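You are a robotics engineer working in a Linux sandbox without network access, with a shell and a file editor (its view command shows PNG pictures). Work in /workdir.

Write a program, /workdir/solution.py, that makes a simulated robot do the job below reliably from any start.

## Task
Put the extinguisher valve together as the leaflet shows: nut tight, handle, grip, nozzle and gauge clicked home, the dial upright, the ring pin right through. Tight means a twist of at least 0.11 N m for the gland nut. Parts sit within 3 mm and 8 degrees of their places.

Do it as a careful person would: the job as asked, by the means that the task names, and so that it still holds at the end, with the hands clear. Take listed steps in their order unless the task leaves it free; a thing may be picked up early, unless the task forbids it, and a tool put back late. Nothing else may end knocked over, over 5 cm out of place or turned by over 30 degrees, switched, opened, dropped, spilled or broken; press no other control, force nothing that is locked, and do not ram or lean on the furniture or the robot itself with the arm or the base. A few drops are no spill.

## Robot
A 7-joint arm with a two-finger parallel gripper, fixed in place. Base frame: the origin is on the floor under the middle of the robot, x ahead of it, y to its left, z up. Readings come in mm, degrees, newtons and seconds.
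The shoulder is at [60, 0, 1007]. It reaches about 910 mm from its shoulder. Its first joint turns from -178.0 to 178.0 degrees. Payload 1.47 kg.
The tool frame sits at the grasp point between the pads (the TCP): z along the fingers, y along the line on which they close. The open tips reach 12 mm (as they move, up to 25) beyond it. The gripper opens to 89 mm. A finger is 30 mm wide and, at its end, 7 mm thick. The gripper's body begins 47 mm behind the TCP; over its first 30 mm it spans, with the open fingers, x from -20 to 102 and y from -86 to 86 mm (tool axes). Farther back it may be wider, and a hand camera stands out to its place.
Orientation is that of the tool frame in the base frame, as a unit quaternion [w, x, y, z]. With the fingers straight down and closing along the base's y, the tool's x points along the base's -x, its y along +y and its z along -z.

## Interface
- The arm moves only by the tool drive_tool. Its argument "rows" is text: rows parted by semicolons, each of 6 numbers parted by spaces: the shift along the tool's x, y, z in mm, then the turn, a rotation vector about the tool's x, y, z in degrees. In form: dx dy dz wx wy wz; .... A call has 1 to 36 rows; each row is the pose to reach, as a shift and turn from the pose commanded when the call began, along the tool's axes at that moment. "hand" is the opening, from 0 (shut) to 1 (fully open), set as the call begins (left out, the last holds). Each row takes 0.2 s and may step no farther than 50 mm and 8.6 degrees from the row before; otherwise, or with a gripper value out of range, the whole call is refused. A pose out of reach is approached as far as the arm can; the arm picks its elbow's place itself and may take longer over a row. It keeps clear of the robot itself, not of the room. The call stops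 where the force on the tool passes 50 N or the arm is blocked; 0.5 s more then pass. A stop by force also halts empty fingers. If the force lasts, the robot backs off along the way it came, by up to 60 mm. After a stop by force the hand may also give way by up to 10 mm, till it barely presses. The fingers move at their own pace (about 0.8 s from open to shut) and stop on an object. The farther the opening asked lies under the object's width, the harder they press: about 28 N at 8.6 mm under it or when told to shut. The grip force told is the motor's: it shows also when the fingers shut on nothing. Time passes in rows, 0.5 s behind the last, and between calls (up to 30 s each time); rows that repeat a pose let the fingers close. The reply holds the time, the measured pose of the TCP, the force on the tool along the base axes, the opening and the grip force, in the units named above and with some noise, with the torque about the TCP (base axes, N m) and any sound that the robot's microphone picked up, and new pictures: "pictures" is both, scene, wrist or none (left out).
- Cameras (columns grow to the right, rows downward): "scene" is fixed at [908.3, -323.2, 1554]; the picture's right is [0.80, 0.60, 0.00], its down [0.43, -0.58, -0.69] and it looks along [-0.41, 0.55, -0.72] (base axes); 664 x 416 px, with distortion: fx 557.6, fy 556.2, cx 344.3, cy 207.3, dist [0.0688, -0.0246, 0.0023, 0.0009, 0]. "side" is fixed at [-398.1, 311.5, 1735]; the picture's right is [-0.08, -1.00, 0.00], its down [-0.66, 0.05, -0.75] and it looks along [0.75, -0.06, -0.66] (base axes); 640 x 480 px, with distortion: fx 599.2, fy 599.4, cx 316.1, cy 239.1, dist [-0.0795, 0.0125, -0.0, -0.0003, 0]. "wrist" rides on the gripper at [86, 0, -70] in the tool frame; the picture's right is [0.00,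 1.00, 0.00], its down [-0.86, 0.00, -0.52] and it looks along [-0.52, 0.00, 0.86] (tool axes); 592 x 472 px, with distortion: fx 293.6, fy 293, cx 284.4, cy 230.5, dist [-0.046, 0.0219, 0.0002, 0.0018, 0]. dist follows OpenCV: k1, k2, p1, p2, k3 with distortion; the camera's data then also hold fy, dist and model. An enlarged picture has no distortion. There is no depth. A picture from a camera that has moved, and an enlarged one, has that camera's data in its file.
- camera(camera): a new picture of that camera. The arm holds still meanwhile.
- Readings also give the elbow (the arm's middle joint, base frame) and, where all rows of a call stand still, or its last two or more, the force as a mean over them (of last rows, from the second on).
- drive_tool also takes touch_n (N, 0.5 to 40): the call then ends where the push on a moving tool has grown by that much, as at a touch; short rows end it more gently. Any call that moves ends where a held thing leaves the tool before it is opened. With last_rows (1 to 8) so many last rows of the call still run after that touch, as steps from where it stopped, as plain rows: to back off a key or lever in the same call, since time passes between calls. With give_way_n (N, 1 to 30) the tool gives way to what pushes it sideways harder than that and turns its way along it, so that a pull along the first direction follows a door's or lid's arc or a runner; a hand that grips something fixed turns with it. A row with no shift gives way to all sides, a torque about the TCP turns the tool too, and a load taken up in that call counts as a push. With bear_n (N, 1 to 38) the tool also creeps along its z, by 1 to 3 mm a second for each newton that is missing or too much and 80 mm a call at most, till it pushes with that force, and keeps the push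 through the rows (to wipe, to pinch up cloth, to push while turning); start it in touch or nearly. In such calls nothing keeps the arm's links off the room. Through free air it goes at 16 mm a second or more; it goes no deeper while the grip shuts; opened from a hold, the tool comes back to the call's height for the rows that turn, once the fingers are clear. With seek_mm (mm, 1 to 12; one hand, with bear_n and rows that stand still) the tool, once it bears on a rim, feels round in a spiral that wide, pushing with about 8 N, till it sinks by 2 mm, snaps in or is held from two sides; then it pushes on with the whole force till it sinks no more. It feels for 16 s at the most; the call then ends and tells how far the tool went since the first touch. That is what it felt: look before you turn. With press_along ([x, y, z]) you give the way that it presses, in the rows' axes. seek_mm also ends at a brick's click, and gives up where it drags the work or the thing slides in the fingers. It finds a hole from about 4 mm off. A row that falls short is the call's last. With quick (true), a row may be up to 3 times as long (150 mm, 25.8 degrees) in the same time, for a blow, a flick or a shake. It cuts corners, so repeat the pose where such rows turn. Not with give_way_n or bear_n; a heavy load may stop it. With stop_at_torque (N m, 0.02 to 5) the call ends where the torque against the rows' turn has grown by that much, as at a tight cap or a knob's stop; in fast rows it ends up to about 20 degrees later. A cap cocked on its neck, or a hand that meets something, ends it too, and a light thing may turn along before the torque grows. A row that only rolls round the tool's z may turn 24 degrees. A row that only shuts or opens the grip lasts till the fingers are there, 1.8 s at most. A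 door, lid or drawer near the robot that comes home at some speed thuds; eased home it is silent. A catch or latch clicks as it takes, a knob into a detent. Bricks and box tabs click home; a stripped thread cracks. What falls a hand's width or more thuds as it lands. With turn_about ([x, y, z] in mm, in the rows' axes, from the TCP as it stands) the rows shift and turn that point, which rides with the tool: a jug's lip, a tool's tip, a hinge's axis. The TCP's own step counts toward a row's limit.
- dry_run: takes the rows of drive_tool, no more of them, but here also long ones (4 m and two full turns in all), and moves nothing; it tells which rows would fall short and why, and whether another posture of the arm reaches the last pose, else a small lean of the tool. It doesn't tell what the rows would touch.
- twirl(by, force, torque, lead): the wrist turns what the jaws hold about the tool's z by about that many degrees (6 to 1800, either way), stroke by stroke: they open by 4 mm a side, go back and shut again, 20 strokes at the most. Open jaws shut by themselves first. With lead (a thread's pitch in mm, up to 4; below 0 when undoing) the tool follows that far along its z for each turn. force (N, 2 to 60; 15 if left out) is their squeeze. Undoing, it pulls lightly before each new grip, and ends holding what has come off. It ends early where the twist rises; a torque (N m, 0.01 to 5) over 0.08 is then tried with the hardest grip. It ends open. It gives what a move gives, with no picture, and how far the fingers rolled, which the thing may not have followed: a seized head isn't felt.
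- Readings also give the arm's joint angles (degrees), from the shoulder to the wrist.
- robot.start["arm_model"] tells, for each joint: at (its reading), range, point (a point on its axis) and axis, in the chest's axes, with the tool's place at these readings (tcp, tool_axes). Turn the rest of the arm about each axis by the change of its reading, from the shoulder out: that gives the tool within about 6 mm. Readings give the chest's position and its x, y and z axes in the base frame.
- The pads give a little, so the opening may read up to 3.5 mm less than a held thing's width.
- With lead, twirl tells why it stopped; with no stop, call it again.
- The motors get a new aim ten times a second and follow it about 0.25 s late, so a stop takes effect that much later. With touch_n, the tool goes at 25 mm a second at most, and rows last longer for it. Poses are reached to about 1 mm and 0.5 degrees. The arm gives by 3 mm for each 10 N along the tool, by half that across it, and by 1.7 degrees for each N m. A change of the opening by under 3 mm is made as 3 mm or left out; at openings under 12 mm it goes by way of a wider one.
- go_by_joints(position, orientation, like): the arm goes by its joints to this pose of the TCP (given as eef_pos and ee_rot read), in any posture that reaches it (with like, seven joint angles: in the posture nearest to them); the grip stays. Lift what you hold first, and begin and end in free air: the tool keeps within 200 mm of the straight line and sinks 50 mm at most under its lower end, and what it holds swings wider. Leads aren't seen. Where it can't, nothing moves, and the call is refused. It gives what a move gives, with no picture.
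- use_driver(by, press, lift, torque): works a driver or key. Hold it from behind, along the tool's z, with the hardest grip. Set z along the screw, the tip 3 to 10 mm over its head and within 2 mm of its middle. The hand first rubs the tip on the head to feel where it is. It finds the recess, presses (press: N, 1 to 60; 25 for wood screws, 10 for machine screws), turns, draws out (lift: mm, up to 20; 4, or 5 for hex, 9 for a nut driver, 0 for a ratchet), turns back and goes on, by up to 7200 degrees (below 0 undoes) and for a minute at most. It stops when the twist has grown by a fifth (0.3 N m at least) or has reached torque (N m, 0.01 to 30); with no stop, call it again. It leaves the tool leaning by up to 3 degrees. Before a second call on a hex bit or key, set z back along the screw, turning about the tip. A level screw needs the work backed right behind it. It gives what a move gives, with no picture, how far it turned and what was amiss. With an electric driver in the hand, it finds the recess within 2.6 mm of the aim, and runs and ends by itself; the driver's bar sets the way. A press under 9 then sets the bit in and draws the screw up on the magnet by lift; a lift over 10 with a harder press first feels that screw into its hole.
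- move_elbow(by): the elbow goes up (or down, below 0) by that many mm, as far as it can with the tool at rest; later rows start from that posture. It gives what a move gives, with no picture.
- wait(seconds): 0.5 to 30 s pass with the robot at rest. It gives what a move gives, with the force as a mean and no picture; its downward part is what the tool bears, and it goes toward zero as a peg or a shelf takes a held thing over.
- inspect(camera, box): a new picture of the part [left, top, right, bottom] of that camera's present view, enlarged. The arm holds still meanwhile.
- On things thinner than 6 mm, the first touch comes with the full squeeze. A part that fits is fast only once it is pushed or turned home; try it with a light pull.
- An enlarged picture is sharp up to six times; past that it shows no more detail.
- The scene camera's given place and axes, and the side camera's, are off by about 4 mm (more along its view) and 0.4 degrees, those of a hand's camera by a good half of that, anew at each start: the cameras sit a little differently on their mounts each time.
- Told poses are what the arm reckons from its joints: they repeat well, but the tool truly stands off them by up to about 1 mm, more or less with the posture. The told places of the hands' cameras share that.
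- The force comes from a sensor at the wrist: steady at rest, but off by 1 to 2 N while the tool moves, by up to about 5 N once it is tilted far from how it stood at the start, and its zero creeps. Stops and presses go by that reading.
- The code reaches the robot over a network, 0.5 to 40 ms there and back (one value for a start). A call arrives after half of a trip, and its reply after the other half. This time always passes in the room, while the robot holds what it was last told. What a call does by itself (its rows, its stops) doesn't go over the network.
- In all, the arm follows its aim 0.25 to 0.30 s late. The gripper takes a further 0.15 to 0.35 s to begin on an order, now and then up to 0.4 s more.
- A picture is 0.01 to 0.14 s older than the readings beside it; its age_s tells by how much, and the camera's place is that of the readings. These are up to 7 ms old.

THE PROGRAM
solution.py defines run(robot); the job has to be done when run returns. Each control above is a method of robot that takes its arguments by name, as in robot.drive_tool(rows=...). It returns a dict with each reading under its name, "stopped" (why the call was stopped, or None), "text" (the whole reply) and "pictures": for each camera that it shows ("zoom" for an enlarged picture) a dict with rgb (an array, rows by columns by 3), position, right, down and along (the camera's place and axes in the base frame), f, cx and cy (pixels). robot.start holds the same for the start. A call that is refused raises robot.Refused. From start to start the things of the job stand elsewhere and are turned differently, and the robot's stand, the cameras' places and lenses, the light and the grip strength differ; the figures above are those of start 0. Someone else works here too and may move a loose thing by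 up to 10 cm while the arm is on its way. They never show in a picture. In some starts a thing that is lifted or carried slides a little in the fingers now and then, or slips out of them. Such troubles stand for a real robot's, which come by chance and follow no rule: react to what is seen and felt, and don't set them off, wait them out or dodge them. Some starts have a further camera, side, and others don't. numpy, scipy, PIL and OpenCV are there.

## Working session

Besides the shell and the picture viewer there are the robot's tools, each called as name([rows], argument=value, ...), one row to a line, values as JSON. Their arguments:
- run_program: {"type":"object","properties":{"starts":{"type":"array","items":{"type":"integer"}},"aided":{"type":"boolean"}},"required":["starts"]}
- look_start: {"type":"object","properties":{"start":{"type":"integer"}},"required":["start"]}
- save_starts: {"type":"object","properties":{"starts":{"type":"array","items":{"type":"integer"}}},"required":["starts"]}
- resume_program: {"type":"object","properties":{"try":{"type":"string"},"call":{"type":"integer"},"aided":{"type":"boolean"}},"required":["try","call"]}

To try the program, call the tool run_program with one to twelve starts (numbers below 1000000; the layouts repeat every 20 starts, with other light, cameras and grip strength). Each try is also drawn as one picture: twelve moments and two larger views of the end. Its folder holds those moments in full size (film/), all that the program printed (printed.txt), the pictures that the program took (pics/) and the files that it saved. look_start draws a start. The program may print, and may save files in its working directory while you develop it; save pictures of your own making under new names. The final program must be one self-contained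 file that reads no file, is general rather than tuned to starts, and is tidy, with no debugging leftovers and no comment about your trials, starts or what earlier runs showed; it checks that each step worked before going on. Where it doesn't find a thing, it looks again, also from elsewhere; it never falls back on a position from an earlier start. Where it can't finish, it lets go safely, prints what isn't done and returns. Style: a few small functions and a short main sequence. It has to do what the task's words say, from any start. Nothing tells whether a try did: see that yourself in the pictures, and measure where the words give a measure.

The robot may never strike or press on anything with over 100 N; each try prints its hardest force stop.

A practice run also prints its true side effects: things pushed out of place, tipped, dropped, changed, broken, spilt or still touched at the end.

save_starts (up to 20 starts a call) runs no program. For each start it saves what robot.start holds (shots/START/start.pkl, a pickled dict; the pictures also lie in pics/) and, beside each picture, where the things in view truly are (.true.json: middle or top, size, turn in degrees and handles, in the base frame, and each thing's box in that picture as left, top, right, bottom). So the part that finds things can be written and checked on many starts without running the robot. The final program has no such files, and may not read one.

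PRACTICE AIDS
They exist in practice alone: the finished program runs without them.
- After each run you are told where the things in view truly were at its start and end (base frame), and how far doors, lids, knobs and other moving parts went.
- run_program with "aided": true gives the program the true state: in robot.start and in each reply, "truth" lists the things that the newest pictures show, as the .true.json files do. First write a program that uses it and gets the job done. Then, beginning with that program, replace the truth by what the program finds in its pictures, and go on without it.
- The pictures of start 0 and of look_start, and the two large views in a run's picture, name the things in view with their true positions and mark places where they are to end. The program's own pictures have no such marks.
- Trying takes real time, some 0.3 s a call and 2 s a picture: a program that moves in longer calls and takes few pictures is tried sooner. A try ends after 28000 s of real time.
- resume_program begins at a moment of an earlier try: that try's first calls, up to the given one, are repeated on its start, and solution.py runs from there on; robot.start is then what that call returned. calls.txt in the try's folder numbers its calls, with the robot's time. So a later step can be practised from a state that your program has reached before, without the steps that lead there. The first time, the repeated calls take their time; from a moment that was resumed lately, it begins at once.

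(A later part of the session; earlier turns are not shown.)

```bash
cd /workdir; cat src/4_*.py src/5_*.py src/6_*.py
```

```text
# ---------------------------------------------------------------- the arm

class Chain:
    """The arm's kinematics, for many postures at once."""

    def __init__(self, start):
        model, chest = start["arm_model"], pose(np.array(start["chest axes"]).T, start["chest position"])
        self.zero, (self.low, self.high) = np.array(model["at"]), np.array(model["range"]).T
        self.points, self.axes = apply(chest, model["point"]), unit(model["axis"]) @ chest[:3, :3].T
        self.tool = chest @ pose(np.array(model["tool_axes"]).T, model["tcp"])
        self.shoulder = self.points[0]

    def forward(self, q):
        """Tool poses, and a point and the direction of each joint's axis."""
        T, (points, axes) = np.tile(SAME, (len(q), 1, 1)), np.zeros((2, len(q), 7, 3))
        turns = Rotation.from_rotvec(((q - self.zero)[..., None] * self.axes).reshape(-1, 3), degrees=True)
        for i, R in enumerate(turns.as_matrix().reshape(-1, 7, 3, 3).swapaxes(0, 1)):
            axes[:, i], points[:, i] = T[:, :3, :3] @ self.axes[i], T[:, :3, :3] @ self.points[i] + T[:, :3, 3]
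            T[:, :3, :3] = T[:, :3, :3] @ R
            T[:, :3, 3] = points[:, i] - T[:, :3, :3] @ self.points[i]
        return T @ self.tool, points, axes

    def solve(self, goals, q, rounds=30, wrap=False):
        """Postures near q that reach the goals, and whether each does."""
        goals, q = np.array(goals), np.array(np.broadcast_to(q, (len(goals), 7)), float)
        for _ in range(rounds):
            T, points, axes = self.forward(q)
            off = Rotation.from_matrix(goals[:, :3, :3] @ T[:, :3, :3].swapaxes(1, 2)).as_rotvec()
            error = np.hstack([(goals[:, :3, 3] - T[:, :3, 3]) / 300, off])
            J = np.concatenate([np.cross(axes, T[:, None, :3, 3] - points) / 300, axes], 2)
            step = np.degrees(J @ np.linalg.solve(J.swapaxes(1, 2) @ J + 1e-3 * np.eye(6), error[..., None]))[..., 0]
            q += step * np.minimum(1, 25 / (np.abs(step).max(1, keepdims=True) + 1e-9))
            if wrap:
                q[:, 6] = (q[:, 6] + 180) % 360 - 180
            q = np.clip(q, self.low, self.high)
        return q, np.abs(error).max(1) < 2e-3

    def strain(self, q, table):
        """Cost of postures: infinite at the joints' ends, with a flipped wrist, a low arm or close to the robot's column."""
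        T, points, _ = self.forward(q)
        room = np.minimum(q - self.low, self.high - q).min(1)
        hand = [T[:, :3, 3], points[:, 4], T[:, :3, :3] @ CAMERA[:3, 3] + T[:, :3, 3], T[:, :3, 3] - 260 * T[:, :3, 2]]
        column = np.min([norm((p - self.shoulder)[:, :2]) for p in hand], 0)
        cost = (q[:, 2] / 70) ** 2 + (q[:, 4] / 120) ** 2 + 2 * ramp(room, 35, 12) + 2 * ramp(q[:, 3], 65, 35)
        high = (points[:, 3, 2] > self.shoulder[2]) & (points[:, 4:, 2].min(1) > table + 85)
        good = high & (room > 12) & (q[:, 3] > 35) & (q[:, 3] < 166) & (q[:, 5] > 3) & (column > 165)
        return np.where(good, cost + 2 * ramp(column, 240, 165), np.inf)

    def postures(self, goals, table):
        """The easiest posture for each goal, and its strain."""
        goals = np.array(goals)
        wrist = goals[:, :3, 3] - 250 * goals[:, :3, 2] - self.shoulder
        seeds = np.array([(0, 15, 0, 100, 0, 60, 0), (0, 15, 0, 100, 70, 50, -90), (0, 15, 0, 100, -70, 50, 90)], float)
        seeds = seeds[:, None].repeat(len(goals), 1)
        seeds[..., 0] = np.degrees(np.arctan2(wrist[:, 1], wrist[:, 0]))
        q, reached = self.solve(np.tile(goals, (len(seeds), 1, 1)), seeds.reshape(-1, 7), wrap=True)
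        strain = np.where(reached, self.strain(q, table), np.inf).reshape(len(seeds), -1)
        best = strain.argmin(0), np.arange(len(goals))
        return q.reshape(seeds.shape)[best], strain[best]


class Arm:
    """The robot's controls in terms of base-frame poses."""

    def __init__(self, robot):
        self.robot, self.reading, self.chain = robot, robot.start, Chain(robot.start)
        self.aim, self.mount, self.wood, self.clicked = self.T, SAME, WOOD, False

    @property
    def T(self):
        return pose(Rotation.from_quat(np.roll(self.reading["ee_rot"], -1)).as_matrix(), self.reading["eef_pos"])

    @property
    def q(self):
        return np.array(self.reading["joint angles"])

    @property
    def opening(self):
        return self.reading["gripper_width"]

    @property
    def force(self):
        return np.array(self.reading.get("mean force", self.reading["force"]))

    def call(self, control, **arguments):
        try:
            reply = getattr(self.robot, control)(**arguments)
        except self.robot.Refused as refusal:
            raise Refusal(f"{control} was refused: {refusal}") from None
        heard = str(reply.get("heard"))
        self.clicked = (self.clicked or "snap" in heard) and "pop" not in heard
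        if "gripper_width" in reply:
            self.reading = reply
        return reply

    def line(self, T, step=40., rest=0, opening=None, **options):
        """Go straight to T in rows of at most `step`, then stand for `rest` rows. True if nothing stopped it."""
        way = twist(inv(self.aim) @ T)
        count = max(1, int(np.ceil(max(norm(way[:3]) / step, norm(way[3:]) / min(8, step)))))
        if count + rest > 36:
            halfway = self.aim @ nudge(way / 2)
            return self.line(halfway, step, 0, opening, **options) and self.line(T, step, rest, **options)
        rows = ";".join(" ".join(f"{v:.3f}" for v in way * min(1, (i + 1) / count)) for i in range(count + rest))
        if opening is not None:
            options["hand"] = float(np.clip(opening / FULL_OPENING, 0, 1))
        stopped = self.call("drive_tool", rows=rows, **options)["stopped"]
        self.aim = self.T if stopped else T
        return not stopped

    def home_in(self, T):
        """Go straight to T and take out what the arm then lacks of it."""
        self.line(T, 15, 1)
        if np.abs(twist(inv(T) @ self.T)).max() > .6:
            self.line(T @ inv(self.T) @ self.aim, 15, 1)

    def advance(self, way, length, **guard):
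        """Go so far along a direction from where the arm aims. Returns how much of it was left."""
        start = self.T[:3, 3]
        self.line(shift(length * way) @ self.aim, 3 if guard else 15, 1, **guard)
        return length - (self.T[:3, 3] - start) @ way

    def seek(self, way):
        """Bear lightly along a direction and feel round for an opening."""
        along = (way @ self.T[:3, :3]).tolist()
        if not self.call("drive_tool", rows=";".join(["0 0 0 0 0 0"] * 3), bear_n=8, seek_mm=4, press_along=along)["stopped"]:
            self.aim = self.T
            self.advance(way, 4, touch_n=1)
        self.aim = self.T

    def press(self, way, length, most, idle):
        """Push on in steps up to a click, a length or a force over `idle`, giving way to side loads. Returns the force."""
        start = self.T[:3, 3]
        for _ in range(25):
            load, gone = self.force - idle, self.T[:3, 3] - start
            if self.clicked or -load @ way > most or gone @ way > length:
                break
            aside = .2 * load - .7 * gone
            if not self.line(shift(2.5 * way + aside - aside @ way * way) @ self.aim, rest=2):
                break
        self.line(self.T)
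        return -load @ way

    def fingers(self, opening):
        self.line(self.aim, opening=opening)

    def glide(self, T, **guard):
        if not self.line(T, 30, **guard) or norm(self.T[:3, 3] - T[:3, 3]) > 5:
            self.aim = self.T
            raise Trouble("the hand was held up on its way")

    def swing(self, T, q):
        """Go by the joints to pose T in posture q; if that is refused, follow the same way in short straight moves."""
        orientation = np.roll(Rotation.from_matrix(T[:3, :3]).as_quat(), 1)
        try:
            self.call("go_by_joints", position=T[:3, 3].tolist(), orientation=orientation.tolist(), like=q.tolist())
            self.aim = self.T
        except Refusal:
            count = 2 + int(np.abs(q - self.q).max() / 20)
            for U in [*self.chain.forward(np.linspace(self.q, q, count))[0][1:-1], T]:
                self.glide(U, touch_n=10)

    def picture(self, point, radius):
        """An enlarged picture of the wrist camera that takes in a ball about the point."""
        lens, local = self.robot.start["pictures"]["wrist"], apply(inv(self.T @ CAMERA @ self.mount), point)
        size = np.array(lens["rgb"].shape[1::-1])
        half = size * np.clip(lens["f"] * radius / max(local[2], 1) / size[1], 1 / 12, .49)
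        middle = np.clip([lens["cx"], lens["cy"]] + lens["f"] * local[:2] / max(local[2], 1), half, size - half)
        reply = self.call("inspect", camera="wrist", box=[int(v) for v in np.r_[middle - half, middle + half]])
        return View(reply["pictures"]["zoom"], self.mount, [(hand_shape(round(self.opening)), self.T)], self.wood)


# ---------------------------------------------------------------- the parts

@dataclass(eq=False)
class Holds:
    """Holds on a part that share the direction of the hand."""
    grasp: np.ndarray       # the tool's pose in the part's frame
    shifts: np.ndarray      # from there to each hold, along the tool's axes
    costs: np.ndarray
    width: float
    seats: bool             # firm enough to put the part home with

    def fitted(self, shape):
        """Those of the holds in which nothing but the pads touches the part."""
        hand = hand_shape(self.width + 1.5)
        free = clearances(hand, self.grasp, self.shifts @ self.grasp[:3, :3].T, [(shape, SAME)], 1) > 0
        return replace(self, shifts=self.shifts[free], costs=self.costs[free])


def pinches(patch, close, ahead, width, leans, least, seats=True, cost=0.):
    """Holds whose pads cover at least that share of a patch of the part's middle plane.

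    To seat a part, the covered piece should be centred on the line of push, which runs through the patch's middle.
    """
    groups = []
    for lean, side in product(leans, (1, -1)):
        z = apply(turn(close, lean), ahead)
        F = frame(z, side * np.cross(close, z), np.mean(patch, 0))
        x, _, depth = apply(inv(F), patch).T
        dx, dz = grid(range(-20, 21, 2), np.arange(depth.min() + 1, depth.max() + 6, 1.5)).T[:2, :, None]
        cover = ramp(15 - np.abs(x - dx), .5, 4) * ramp(dz - depth, 0, 4) * (dz - depth < 28)
        centres = cover @ patch / (cover.sum(1, keepdims=True) + 1e-6)
        off_centre = ((apply(inv(F), centres)[:, 0] - dx[:, 0]) / 20) ** 2 + seats * ((centres - np.mean(patch, 0))[:, 0] / 5) ** 2
        costs, firm = cost + 3 * (1 - cover.mean(1)) + (lean / 45) ** 2 + off_centre, cover.mean(1) >= least
        groups.append(Holds(F @ shift(-tip_reach(width) * Z), (dx * X + dz * Z)[firm], costs[firm], width, seats))
    return [group for group in groups if len(group.costs)]


def axis_patch(low, high):
    return np.outer(np.linspace(low, high, 12), Z)


@dataclass(eq=False)
class Part:
    name: str
    shape: Shape
    rests: list             # the ways in which it can lie, handiest first
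    symmetries: list
    holds: list = ()
    seat: np.ndarray = None     # where the hand brings it, in the valve's frame
    way: np.ndarray = None      # the direction in which it goes there
    lead: float = 0.            # the length of that way
    touch: float = 8.           # the force at which it counts as caught on that way
    entered: float = 3.     # how much of the way may then be left if it is rightly in
    sunk: float = None      # its height when it stands in the holder
    settles: float = 0.     # how far it goes on from there
    clicks: bool = False
    stopovers: list = None      # the ways in which to set it down, if not its rests
    pose: np.ndarray = None
    rest: int = 0
    plan: object = None
    placed: bool = False        # it is at its seat, if not yet home
    secured: bool = False       # it has clicked, is tight or was felt to be all the way in
    home: bool = False
    guesses: tuple = ()

    def __post_init__(self):
        self.stopovers = self.stopovers or self.rests
        self.rests = [shift(-self.landmark(R)[1] * [1, 1, 0] - bottom(self.shape, R) * Z) @ R for R in self.rests]
        self.holds = [group for group in (group.fitted(self.shape) for group in self.holds) if len(group.costs)]

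    def landmark(self, T):
        """Colour and place of a painted point that lies high up and near the middle, if possible in the main colour."""
        points, colours = apply(T, self.shape.painted), self.shape.colours
        merit = points[:, 2] - .2 * norm((points - points.mean(0))[:, :2]) + 4 * (colours == np.bincount(colours).argmax())
        best = np.argmax(merit.round(2))
        return COLOURS[colours[best]], points[best]

    def placements(self, rest, count):
        """A rest at so many turns about the upright, unless they are all alike."""
        return [rest] if len(self.symmetries) > 2 and abs(rest[2, 2]) > .99 else [S @ rest for S in spins(360 / count)]


BONNET = Part("bonnet", bonnet_shape(), [SAME], spins(90))


def make_parts():
    """The parts in the leaflet's order."""
    round_, steep, flat = spins(15), (0, 15, 30, 38, 45, 52, 60), (60, 70, 80, 90, 105, 120, 135, 150)
    both = sorted({k * a for a in steep for k in (1, -1)})
    tip, sides, dropped = partial(turn, Y), [turn(X, 90), turn(X, -90)], shift(10 * Z) @ turn(Y, 90)
    front, ring = pose(np.column_stack([X, Z, -Y])), 59.5 * Z
    spring = Part("spring", spring_shape(), [SAME, tip(90)], round_ + [shift(24 * Z) @ tip(180) @ S for S in round_],
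                  pinches(axis_patch(13, 23.5), Y, -Z, 14, steep, .25)
                  + pinches(axis_patch(4, 20), Y, -Z, 14, (80, 90), .3, False)
                  + pinches(2.5 * around(Z, 6) + 12 * Z, Z, X, 24, (0,), .6, False, 2),
                  shift(94.5 * Z), -Z, 16, 3, sunk=17.8, settles=30.5)
    stem = Part("stem", stem_shape(), [SAME, tip(98)], round_,
                pinches(axis_patch(27, 42), Y, -Z, 8, steep, .15)
                + pinches(axis_patch(10, 16), Y, -Z, 15.8, (80, 90, 100), .5, False),
                shift(79 * Z), -Z, 28, 4, sunk=8.8)
    nut = Part("gland nut", nut_shape(), [SAME, tip(90), tip(180)], round_,
               pinches(axis_patch(3, 15.5), Y, -Z, 27, steep, .4) + pinches(axis_patch(.5, 15.5), Y, -Z, 27, flat, .3, False),
               shift(94.2 * Z), -Z, 36, 4, settles=5, stopovers=[SAME, tip(90), dropped])
    handle = Part("handle", handle_shape(), [SAME, *sides, tip(211), tip(180), tip(90)], [SAME],
                  pinches([(x, 0, z) for x in (-6, 2, 10) for z in range(28, 51, 4)], Y, -Z, 37.6, both, .6)
                  + pinches([(x, 0, z) for x in (-6, 2, 10) for z in range(4, 51, 8)], Y, -X, 37.6, both, .25, False, 2)
                  + [g for k in (1, -1) for z, leans in ((24, (35, 42, 48, 54, 70, 90)), (3, (110, 125, 135, 145)))
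                     for g in pinches(axis_patch(z, z + 21) + (2, 17.3 * k, 0), X, -Z, 45.7, -k * np.array(leans), .4, False)],
                  shift(77 * Z), -Z, 54, 6, 5, clicks=True)
    grip = Part("grip", grip_shape(), [SAME, *sides, tip(175)], [SAME],
                pinches([(x, 0, z) for x in range(-32, -7, 2) for z in (11.5, 13.5, 15.5)], Y, -Z, 27.8, both, .2)
                + pinches([(x, 0, z) for x in range(-8, 8, 4) for z in (4, 8, 12)], Y, -X, 27.8, both, .3, False, 2)
                + [g for k in (1, -1) for g in pinches(grid(range(-38, -13, 4), (7 * k, 11 * k), 8), Z, -k * Y, 15.8,
                                                       (-30, 0, 30), .4, False, 2)],
                shift([20, 0, 124]), -Z, 16, 6, 4.5, clicks=True, stopovers=[SAME, turn(X, 42), turn(X, -42), tip(-65), *sides, tip(175)])
    pin = Part("ring pin", pin_shape(), [turn(X, 90)], spins(180),
               pinches(ring + 12.8 * around(Y, 20), Y, -Z, 4, both, .4)
               + [g for k in (1, -1) for g in pinches([ring], X, k * Y, 28.6, (-15, 0, 15), .2, cost=2)],
               shift([-11.9, 26, 119]) @ front, Y, 51, 6, sunk=4.2)
    gauge = Part("gauge", gauge_shape(), [SAME, *(tip(a) @ S for a in (90, 41) for S in spins(90)), tip(180)], [SAME],
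                 [g for S in round_ for g in pinches(axis_patch(12, 23), S[:3, 1], -Z, 30, steep, .55)]
                 + [g for S in spins(30) for g in pinches(axis_patch(10.5, 23), S[:3, 1], -Z, 30, flat[3:], .35, False)]
                 + [g for d in around(Z, 12) for g in pinches(np.outer(range(6, 14), d) + 17 * Z, Z, -d, 16, (0,), .5, False, 2)],
                 shift([0, -19.2, 60]) @ front, Y, 17, 6, 4.5, sunk=8.8, clicks=True, stopovers=[SAME, tip(90), dropped])
    nozzle = Part("nozzle", nozzle_shape(), [tip(85.7), tip(180), SAME], round_,
                  pinches(axis_patch(32, 41), Y, -Z, 19.4, (45, 60, 70, 80, 86, 95), .4)
                  + pinches(axis_patch(51, 55), Y, -Z, 23, steep[2:] + flat[1:4], .8, False)
                  + pinches(axis_patch(10, 19), Y, Z, 16, steep[2:] + flat[1:4], .3, False)
                  + pinches(2.5 * around(Z, 6) + 27.6 * Z, Z, X, 55.2, (0,), .6, False, 2),
                  shift([21, 0, 60]) @ tip(90), -X, 17, 3, 6.8, sunk=8.8, clicks=True, stopovers=[tip(85.7), tip(180)])
    return [spring, stem, nut, handle, grip, pin, gauge, nozzle]
# ---------------------------------------------------------------- moving among the things

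BENCH_HEIGHT = 750.


def between(T, U, count):
    way = twist(inv(T) @ U)
    return [T @ nudge(way * k / count) for k in range(1, count + 1)]


class Cell(Arm):
    """The arm together with what is known of the bench around it."""

    def __init__(self, robot):
        self.valve = shift(BENCH_HEIGHT * Z)
        self.fixtures, self.strangers, self.outline, self.parts = [], [], None, make_parts()
        self.held, self.in_hand = None, SAME
        super().__init__(robot)

    def call(self, control, **arguments):
        reply = super().call(control, **arguments)
        if self.held and self.opening < 1.5:
            part, self.held, self.aim = self.held, None, self.T
            part.pose = None
            raise Trouble(f"the {part.name} slipped out of the fingers")
        return reply

    @property
    def carried(self):
        return self.T @ self.in_hand

    @property
    def table(self):
        return self.valve[2, 3]

    def way(self, part):
        return self.valve[:3, :3] @ part.way

    def on_bench(self, points, margin):
        return (points[:, :2] @ self.outline[:, :2].T + self.outline[:, 2]).max(1) < -margin

    def things(self, *without):
        placed = [(p.shape, p.pose) for p in self.parts if p.pose is not None and p not in (self.held, *without)]
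        return self.fixtures + self.strangers + placed

    def screened(self, views):
        """The views, with the valve marked as hiding what lies behind it."""
        for view in views:
            view.screens += [(UPRIGHT, self.valve)] + [(p.shape, p.pose) for p in self.parts if p.home]
        return views

    def moving(self, T):
        return [(hand_shape(round(self.opening)), T)] + ([(self.held.shape, T @ self.in_hand)] if self.held else [])

    def lowest(self, T):
        return min(bottom(*thing) for thing in self.moving(T)) - self.table

    def gap(self, T, within):
        return min(clearance(*thing, self.things(), within) for thing in self.moving(T))

    def raised(self, T, q, height):
        """A pose and posture above T at the given height, drawn in or pushed out as far as the reach needs."""
        rise, inward = height - self.lowest(T), unit((self.chain.shoulder - T[:3, 3]) * [1, 1, 0])
        if rise <= 0:
            return T, q
        goals = [shift(rise * Z + pull * inward) @ T for pull in (0, 30, -40, 70, -80, 120, 190)]
        postures, reached = self.chain.solve(goals, q)
        least = self.gap(T, 8) - 1.5
        for i in np.argsort(np.isinf(self.chain.strain(postures, self.table)), kind="stable"):
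            if reached[i] and all(self.gap(U, 8) > least for U in between(T, goals[i], 8)):
                return goals[i], postures[i]
        return None

    def travel(self, T, q, **guard):
        """Go up, over by the joints and down to pose T in posture q, as low as is safe."""
        self.aim = self.T
        for height in (105, 150, 200, 260, 340):
            start, end = self.raised(self.aim, self.q, height), self.raised(T, q, height)
            if not (start and end):
                continue
            postures = np.linspace(start[1], end[1], 25)
            poses = self.chain.forward(postures)[0]
            least = min(self.gap(start[0], 30) - 8, self.gap(end[0], 30) - 8)
            if all(self.lowest(U) > 85 and self.gap(U, 30) > max(least, 3) for U in poses):
                break
        else:
            raise Trouble("no free way was found")
        if start[0] is not self.aim:
            self.glide(start[0])
        hops = int(np.clip(np.ceil(np.abs(start[1] - end[1])[:6].max() / 70), 1, 4))
        for k in range(24 // hops, 24, 24 // hops):
            self.swing(poses[k], postures[k])
        self.swing(*end)
        if end[0] is not T:
            self.glide(T, **guard)

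    def look(self, point, radius, side=0, elevation=55, distance=200, roll=None, subject=None):
        """A picture of the point from about `side` degrees off the direction in which the robot stands."""
        toward = self.chain.shoulder - point
        azimuth = np.degrees(np.arctan2(toward[1], toward[0])) + side
        changes = np.array(list(product((0, -25, 25, -50, 50), (0, -14, 14, 28), range(0, 360, 45))))
        ways = [heading(azimuth + a, min(elevation + e, 88)) for a, e, _ in changes]
        goals = [frame(-way, np.cross(Z, way), point + distance * way) @ turn(Z, spin) @ inv(CAMERA @ self.mount)
                 for way, spin in zip(ways, changes[:, 2])]
        postures, strain = self.chain.postures(goals, self.table)
        cost = strain + (changes[:, 0] / 25) ** 2 + (changes[:, 1] / 18) ** 2 + norm(postures - self.q) / 150
        if roll is not None:
            cost += 6 * (1 - np.cos(np.radians(changes[:, 2] - roll)))
        for shape, U in self.things(subject) if subject else ():
            cost += 4 * shape.hides(apply(inv(U), point + distance * np.array(ways)), apply(inv(U), point), -4)
        for i in np.argsort(cost)[:np.isfinite(cost).sum()]:
            if self.lowest(goals[i]) > 50 and self.gap(goals[i], 25) >= 25:
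                with suppress(Trouble):
                    self.travel(goals[i], postures[i])
                    if self.opening < 80 and clearance(hand_shape(FULL_OPENING), self.T, self.things()) > 8:
                        self.fingers(FULL_OPENING)
                    return self.picture(point, radius)
        if distance > 450:
            raise Trouble("no place to look from was found")
        return self.look(point, radius, side, elevation, distance + 70, roll, subject)
```

```bash
cd /workdir; cat src/7_*.py src/8_*.py
```

```text
# ---------------------------------------------------------------- finding the things

WORK_PLACE = grid(range(-345, 440, 3), range(-230, 210, 3))


def sight_valve(cell, view):
    """Placements of the valve's jig at the blue patches of a picture, as (score, pose)."""
    mask = cv2.morphologyEx((view.colours()[0] > .5).astype(np.uint8), cv2.MORPH_CLOSE, np.ones((5, 5)))
    _, _, sizes, centres = cv2.connectedComponentsWithStats(mask)
    found = []
    for size, centre in zip(sizes[1:, 4], centres[1:]):
        spot = view.on_plane(centre, cell.table + 10) - 10 * Z
        area = size * (norm(spot - view.eye) / view.f) ** 2 / max(.2, unit(view.eye - spot)[2])
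        if 1500 < area < 20000 and norm((spot - cell.chain.shoulder)[:2]) < 1000:
            facing = [S for S in spins(10) if S[:3, 1] @ (spot - cell.chain.shoulder) > 0]
            found += search(BODY, facing, spot + grid(*[range(-24, 25, 3)] * 2), [view], 4, 1)
    return found


def valve_sightings(cell):
    """Likely poses of the valve: from the fixed cameras first, then from the wrist on a round over the bench."""
    fixed = [View(picture) for name, picture in cell.robot.start["pictures"].items() if name != "wrist"]
    rounds = ([cell.look((cell.chain.shoulder + 520 * heading(a)) * [1, 1, 0] + cell.table * Z, 600, 0, 65, 500)]
              for a in (15, -35, 65, -80, 110))
    for views in chain([fixed], rounds):
        found = sorted((f for view in views for f in sight_valve(cell, view)), key=lambda f: -f[0])
        yield from (T for score, T in found[:2] if score > .55)


def find_valve(cell):
    """Find the valve body, and measure on it how the wrist camera sits on its mount."""
    for T in valve_sightings(cell):
        cell.fixtures = [(BODY, T), (LEAFLET, T @ shift(150 * Y))]
        views = [cell.look(apply(T, 45 * Z), 110, 0, 70, 320)]
        pixels = views[0].rgb.reshape(-1, 3)
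        cell.wood = views[0].wood = np.median(pixels[pixels[:, 0] > 1.2 * pixels[:, 2]], 0)
        turns = [pose(T[:3, :3]) @ turn(Z, a) for a in range(-12, 13, 3)]
        T = search(BODY, turns, T[:3, 3] + grid(*[range(-20, 21, 2)] * 2), views, 2.5, 1)[0][1]
        ways = [(-75, 45, 200), (-40, 60, 420), (0, 78, 185, 0), (0, 78, 400, 90), (0, 78, 185, 180), (0, 78, 400, 270),
                (40, 60, 420), (75, 45, 200), (0, 42, 200)]
        views += [cell.look(apply(T, 50 * Z), 80, *way) for way in ways]
        T, score = fit(BODY, T, views, (6, 6, 10, .02, .02, 4), mount_play=(3, 3, 5, .4, .4, .4),
                       reaches=(6, 5, 4, 3, 2.5, 2, 1.5, 1.2, .8, .6, .5))
        if score > .35:
            cell.valve, cell.mount = T, inv(views[0].told) @ views[0].T
            cell.fixtures = [(BODY, T), (LEAFLET, T @ shift(150 * Y))]
            return
    raise Lost("the valve body was not found")


def survey(cell, side):
    """Pictures of the whole work place, from two directions."""
    tiles = apply(cell.valve, grid((-200, 30, 260), (-105, 80)))
    return cell.screened([cell.look(tile, 150, side + k, 58, 400) for k in (-35, 35) for tile in tiles])


def coloured(views, colour, points):
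    """For each point, the share of the pictures that show the colour there."""
    votes, count = np.zeros(len(points)), np.zeros(len(points))
    for view in views:
        seen = view.read(view.clear, points)
        votes += seen * view.read(view.evidence(5)[BINS + COLOURS.index(colour)], points) / 100
        count += seen
    return votes / np.maximum(count, 1)


def find_fixtures(cell, views):
    """The leaflet, the parts' holder and the outline of the bench."""
    area, facing = apply(cell.valve, WORK_PLACE), pose(cell.valve[:3, :3])
    spots = apply(cell.valve, grid(range(-150, 151, 5), range(125, 230, 4)))
    spots = spots[(coloured(views, "bright", spots + apply(facing, (0, 4, 9))) > .5)
                  & (coloured(views, "wood", spots - apply(facing, 9 * Y)) > .5)]
    leaflet = search(LEAFLET, [facing @ turn(Z, a) for a in np.arange(-21, 21, 1.2)], spots, views, 4, 1)
    spots = area[coloured(views, "dark", area + 18 * Z) > .5]
    spots = spots[np.mean([coloured(views, "dark", spots + 18 * Z + 48 * d) for d in around(Z, 12)], 0) > .75]
    holder = search(HOLDER, spins(3, 180), spots, views, 3.5, 1)
    if leaflet and leaflet[0][0] > .45:
        cell.fixtures[1] = LEAFLET, leaflet[0][1]
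    if holder and holder[0][0] > .45:
        cell.fixtures[2:] = [(HOLDER, fit(HOLDER, holder[0][1], views, (4, 4, .2, 0, 0, 3), reaches=(4, 3, 2, 1.5, 1))[0])]
    cell.outline = ConvexHull(area[coloured(views, "wood", area) > .9][:, :2]).equations


def floor_spots(cell):
    """Points of the work place, each at the height of what is there to lie on."""
    spots = apply(cell.valve, WORK_PLACE)
    spots = spots[cell.on_bench(spots, -10)]
    for shape, T in cell.fixtures:
        covered = shape.contains(apply(inv(T), spots + 6 * Z))
        if shape is LEAFLET:
            spots = spots[~covered]
        else:
            spots[covered, 2] += 17.8 if shape is HOLDER else 9.8
    return spots


@dataclass(eq=False)
class Sighting:
    part: Part
    pose: np.ndarray
    rest: int
    score: float
    doubt: float            # how unusual it is to lie like that
    lean: float             # how unusual it is to lean there

    @property
    def middle(self):
        return apply(self.pose, self.part.shape.middle)

    def overlaps(self, other):
        return clearance(self.part.shape, self.pose, [(other.part.shape, other.pose)], 0) < -1.5 or norm(self.middle - other.middle) < 8


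def ranked(sightings):
    return sorted((f for f in sightings if f.score > .4), key=lambda f: -f.score)


def refine(cell, sighting, views, slack, loose=False):
    """The sighting fitted closely and rated. A loose fit lets the part lean."""
    play = (3, 3, 3, 6, 6, 6) if loose else (3, 3, .6, 0, 0, 8)
    T, score = matched(sighting.part.shape, sighting.pose, views, play, cell.fixtures[2:], slack=slack)
    return replace(sighting, pose=T, score=score - sighting.doubt - sighting.lean * loose)


def trials(cell, part, views, floor):
    """The ways in which a part may lie, as (number of the rest, pose, spots where its colour shows)."""
    sockets = [s for shape, T in cell.fixtures if shape is HOLDER and part.sunk for s in apply(T, SOCKETS)]
    for socket in sockets:
        if norm((floor - socket)[:, :2]).min(initial=9) < 5:
            yield 0, SAME, socket + grid((-2, 0, 2), (-2, 0, 2), part.sunk)
    for number, rest in enumerate(part.rests):
        colour, landmark = part.landmark(rest)
        yield number, rest, floor[coloured(views, colour, floor + landmark) > .5]


def sightings(cell, part, views, slack, floor, enough):
    """Distinct likely placements of a part, best first. Rarer rests are tried only while none scores `enough`."""
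    found = []
    for number, rest, spots in trials(cell, part, views, floor):
        for score, T in search(part.shape, part.placements(rest, max(16, int(part.shape.radius))), spots, views, slack):
            borne = cell.on_bench(apply(T, [part.shape.middle]), 4)[0]
            if score > .4 and borne and (rest is SAME or clearance(part.shape, T, cell.fixtures, 0) > -4.5):
                perched = rest is not SAME and bottom(part.shape, T) > cell.table + 5
                doubt, lean = .03 * min(number, 2) + .08 * perched, .04 if rest is SAME else .15
                found.append(refine(cell, Sighting(part, T, number, score, doubt, lean), views, slack))
        if any(f.score > enough for f in found):
            break
    found = ranked(found + [refine(cell, f, views, slack, True) for f in ranked(found)[:2]])
    return [f for i, f in enumerate(found) if not any(f.overlaps(better) for better in found[:i])]


def recognise(cell, views, slack, floor, wanted=None):
    """Sightings of all loose things, best first. One that shares its place with another loses by it."""
    found = []
    for part in [BONNET, *(p for p in cell.parts[::-1] if not p.home)]:
        found += sightings(cell, part, views, slack, floor, 1 if part is wanted else .7)
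        for f in found:
            if f.part is part and f.score > .75 and not wanted and part is not BONNET:
                floor = floor[~part.shape.contains(apply(inv(f.pose), floor * [1, 1, 0] + f.middle * Z))]
    rivals = [max((g.score for g in found if g is not f and g.overlaps(f)), default=0) for f in found]
    return ranked(replace(f, score=f.score - .2 * ramp(rival - f.score, -.1, .2)) for f, rival in zip(found, rivals))


def allotted(parts, found):
    """One sighting for as many of the parts as can have one, no two in the same place, with the best total score."""
    found = [f for f in found if f.part in parts]
    merit, choices = np.zeros((len(parts), len(found))), {}
    for f in reversed(found):
        slot = parts.index(f.part), next(i for i, g in enumerate(found) if g.overlaps(f))
        merit[slot], choices[slot] = f.score - .3, f
    return [choices[slot] for slot in zip(*linear_sum_assignment(merit, maximize=True)) if slot in choices]


def take_stock(cell, side):
    """Survey the bench and note where each thing is most likely to be."""
    views = survey(cell, side)
    find_fixtures(cell, views)
    found, loose = recognise(cell, views, 3, floor_spots(cell)), [p for p in cell.parts if not p.home]
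    chosen = allotted(loose, found)
    cell.strangers = [(BONNET.shape, f.pose) for f in found
                      if f.part is BONNET and f.score > .6 and not any(f.overlaps(g) for g in chosen)]
    for part in loose:
        guesses = sorted((f for f in found if f.part is part), key=lambda f: f not in chosen)[:3]
        part.guesses = [f.pose for f in guesses]
        if guesses and (part.pose is None or guesses[0].score > .7):
            part.pose = part.guesses[0]


def examine(cell, part, T, least=.55):
    """Look closely at where the part should be, and take over its exact pose if it is there."""
    middle, radius = apply(T, part.shape.middle), part.shape.radius
    views = [cell.look(middle, 1.15 * radius + 22, side, 52, 190 + radius, subject=part) for side in (-50, 50)]
    cell.fixtures[2:] = [(HOLDER, fit(HOLDER, U, views, (1, 1, .1, 0, 0, .5), cell.things()[3:])[0]) for _, U in cell.fixtures[2:]]
    floor = floor_spots(cell)
    floor = floor[norm((floor - middle)[:, :2]) < radius + 20]
    found = [f for f in recognise(cell, cell.screened(views), 2.4, floor, part) if f.part is part and f.score > least]
    if found:
        part.pose, part.rest = found[0].pose, found[0].rest
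    return bool(found)


def locate(cell, part):
    """Find the part exactly; if it is not where it was last seen, survey the bench again from other sides."""
    if part.pose is not None and examine(cell, part, part.pose):
        return
    for side, least in ((0, .52), (40, .48), (-40, .44)):
        part.pose = None
        take_stock(cell, side)
        if any(examine(cell, part, guess, least) for guess in part.guesses):
            return
    part.pose = None
    raise Lost(f"the {part.name} was not found")


# ---------------------------------------------------------------- choosing holds

MARGIN = 9      # how much wider than a part the fingers open


@dataclass(eq=False)
class Plan:
    """One hold, with the part's pose and the arm's posture where it is taken and where it is brought."""
    cost: float
    group: Holds
    grasp: np.ndarray
    poses: list
    postures: list
    seating: bool


class Site:
    """How easily each of a part's holds can be had while the part is at some pose."""

    def __init__(self, cell, part, T, overrun=(0, 0, 0)):
        self.cell, self.part, self.overrun, self.rated = cell, part, overrun, {}
        self.floor = min(cell.table, bottom(part.shape, T))
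        self.poses = np.array([T @ S for S in part.symmetries])
        goals = np.array([self.poses @ group.grasp for group in part.holds])
        self.strain, self.postures = np.full(goals.shape[:2], np.inf), np.zeros((*goals.shape[:2], 7))
        downward = goals[..., 2, 2] < .1
        if downward.any():
            self.postures[downward], self.strain[downward] = cell.chain.postures(goals[downward], cell.table)

    def rate(self, number):
        """Costs of a group's holds for each of the part's equivalent poses."""
        if number not in self.rated:
            group, strain = self.part.holds[number], self.strain[number]
            costs = self.rated[number] = np.full((len(strain), len(group.costs)), np.inf)
            for i in np.argsort(strain):
                T = self.poses[i] @ group.grasp
                moves = group.shifts @ T[:3, :3].T + self.overrun
                low = bottom(hand_shape(group.width), T) + moves[:, 2] - self.floor
                if strain[i] < costs.min() + 1 and low.max() > 0:
                    gaps = clearances(hand_shape(group.width, MARGIN), T, moves, self.cell.things(self.part), 8)
                    crowding = 4 * ramp(low, 3, 0) + 5 * ramp(gaps, 3, .3) + ramp(gaps, 8, 3)
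                    costs[i] = np.where((low > 0) & (gaps > .3), strain[i] + crowding, np.inf)
        return self.rated[number]


def best_hold(here, there, seating):
    """The cheapest Plan that takes the part from one site to the other, or None."""
    groups, best = here.part.holds, None
    bounds = here.strain.min(1) + there.strain.min(1) + [g.costs.min() if g.seats or not seating else np.inf for g in groups]
    for n in np.argsort(bounds):
        if bounds[n] >= (best.cost if best else np.inf):
            break
        costs = groups[n].costs + here.rate(n).min(0) + there.rate(n).min(0)
        k = costs.argmin()
        if costs[k] < (best.cost if best else np.inf):
            ends = [(site, site.rate(n)[:, k].argmin()) for site in (here, there)]
            best = Plan(costs[k], groups[n], groups[n].grasp @ shift(groups[n].shifts[k]),
                        [site.poses[i] for site, i in ends], [site.postures[n, i] for site, i in ends], seating)
    return best


def free_spots(cell, part):
    """Places on the bench to set the part down at: the roomiest within easy reach first."""
    spots = apply(cell.valve, grid(range(-260, 281, 20), range(-180, 141, 20)))
    spots = spots[cell.on_bench(spots, part.shape.radius + 12)]
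    clouds = [apply(T, shape.cloud[::4]) for shape, T in cell.things(part)]
    room = np.min([norm(spots[:, None, :2] - cloud[:, :2]).min(1) for cloud in clouds], 0) - part.shape.radius
    cost = ((norm((spots - cell.chain.shoulder)[:, :2]) - 520) / 110) ** 2 + 4 * ramp(room, 80, 0)
    floor, chosen = floor_spots(cell), []
    for i in np.argsort(cost):
        level = floor[norm(floor - spots[i]).argmin()]
        if room[i] > 5 and norm(level - spots[i]) < 4 and all(norm(spots[i] - other) > 90 for other in chosen):
            chosen.append(spots[i])
    return chosen[:2]


def stood(part, T, spot):
    """The pose, turned like T, in which the part stands on a spot."""
    return shift(spot - apply(T, part.shape.middle) * [1, 1, 0] - bottom(part.shape, T) * Z) @ T


def cheapest(site, goals):
    """The best Plan from a site to one of the goals, its cost including the way on from there; or None."""
    plans = [(best_hold(site, goal, onward == 0), onward) for goal, onward in goals]
    return min((replace(p, cost=p.cost + onward) for p, onward in plans if p), key=lambda p: p.cost, default=None)


def best_stopover(cell, part, here, seat):
    """A Plan that sets the part down so that it can be taken better; or None."""
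    spots, known = free_spots(cell, part), [(seat, 0)]
    for T in part.stopovers:
        sites = [Site(cell, part, stood(part, U, spot)) for spot, U in product(spots, part.placements(T, 12))]
        onward = [cheapest(site, known) for site in sites]
        goals = sorted(((site, 3 + (p.cost if p else 30)) for site, p in zip(sites, onward)), key=lambda g: g[1])
        plan = cheapest(here, goals)
        if plan:
            return plan
        known += goals[:4]


def choose_plan(cell, part):
    """Straight to the seat if that is handy, else by way of the bench; or None. A dial has to be read from above first."""
    here, seat = Site(cell, part, part.pose), Site(cell, part, cell.valve @ part.seat, 1.5 * part.clicks * cell.way(part))
    plans = [best_hold(here, seat, True)] if part.name != "gauge" or part.pose[2, 2] > .9 else [None]
    if not plans[0] or plans[0].cost > 9:
        plans.append(best_stopover(cell, part, here, seat))
    return min(filter(None, plans), key=lambda p: p.cost, default=None)
```

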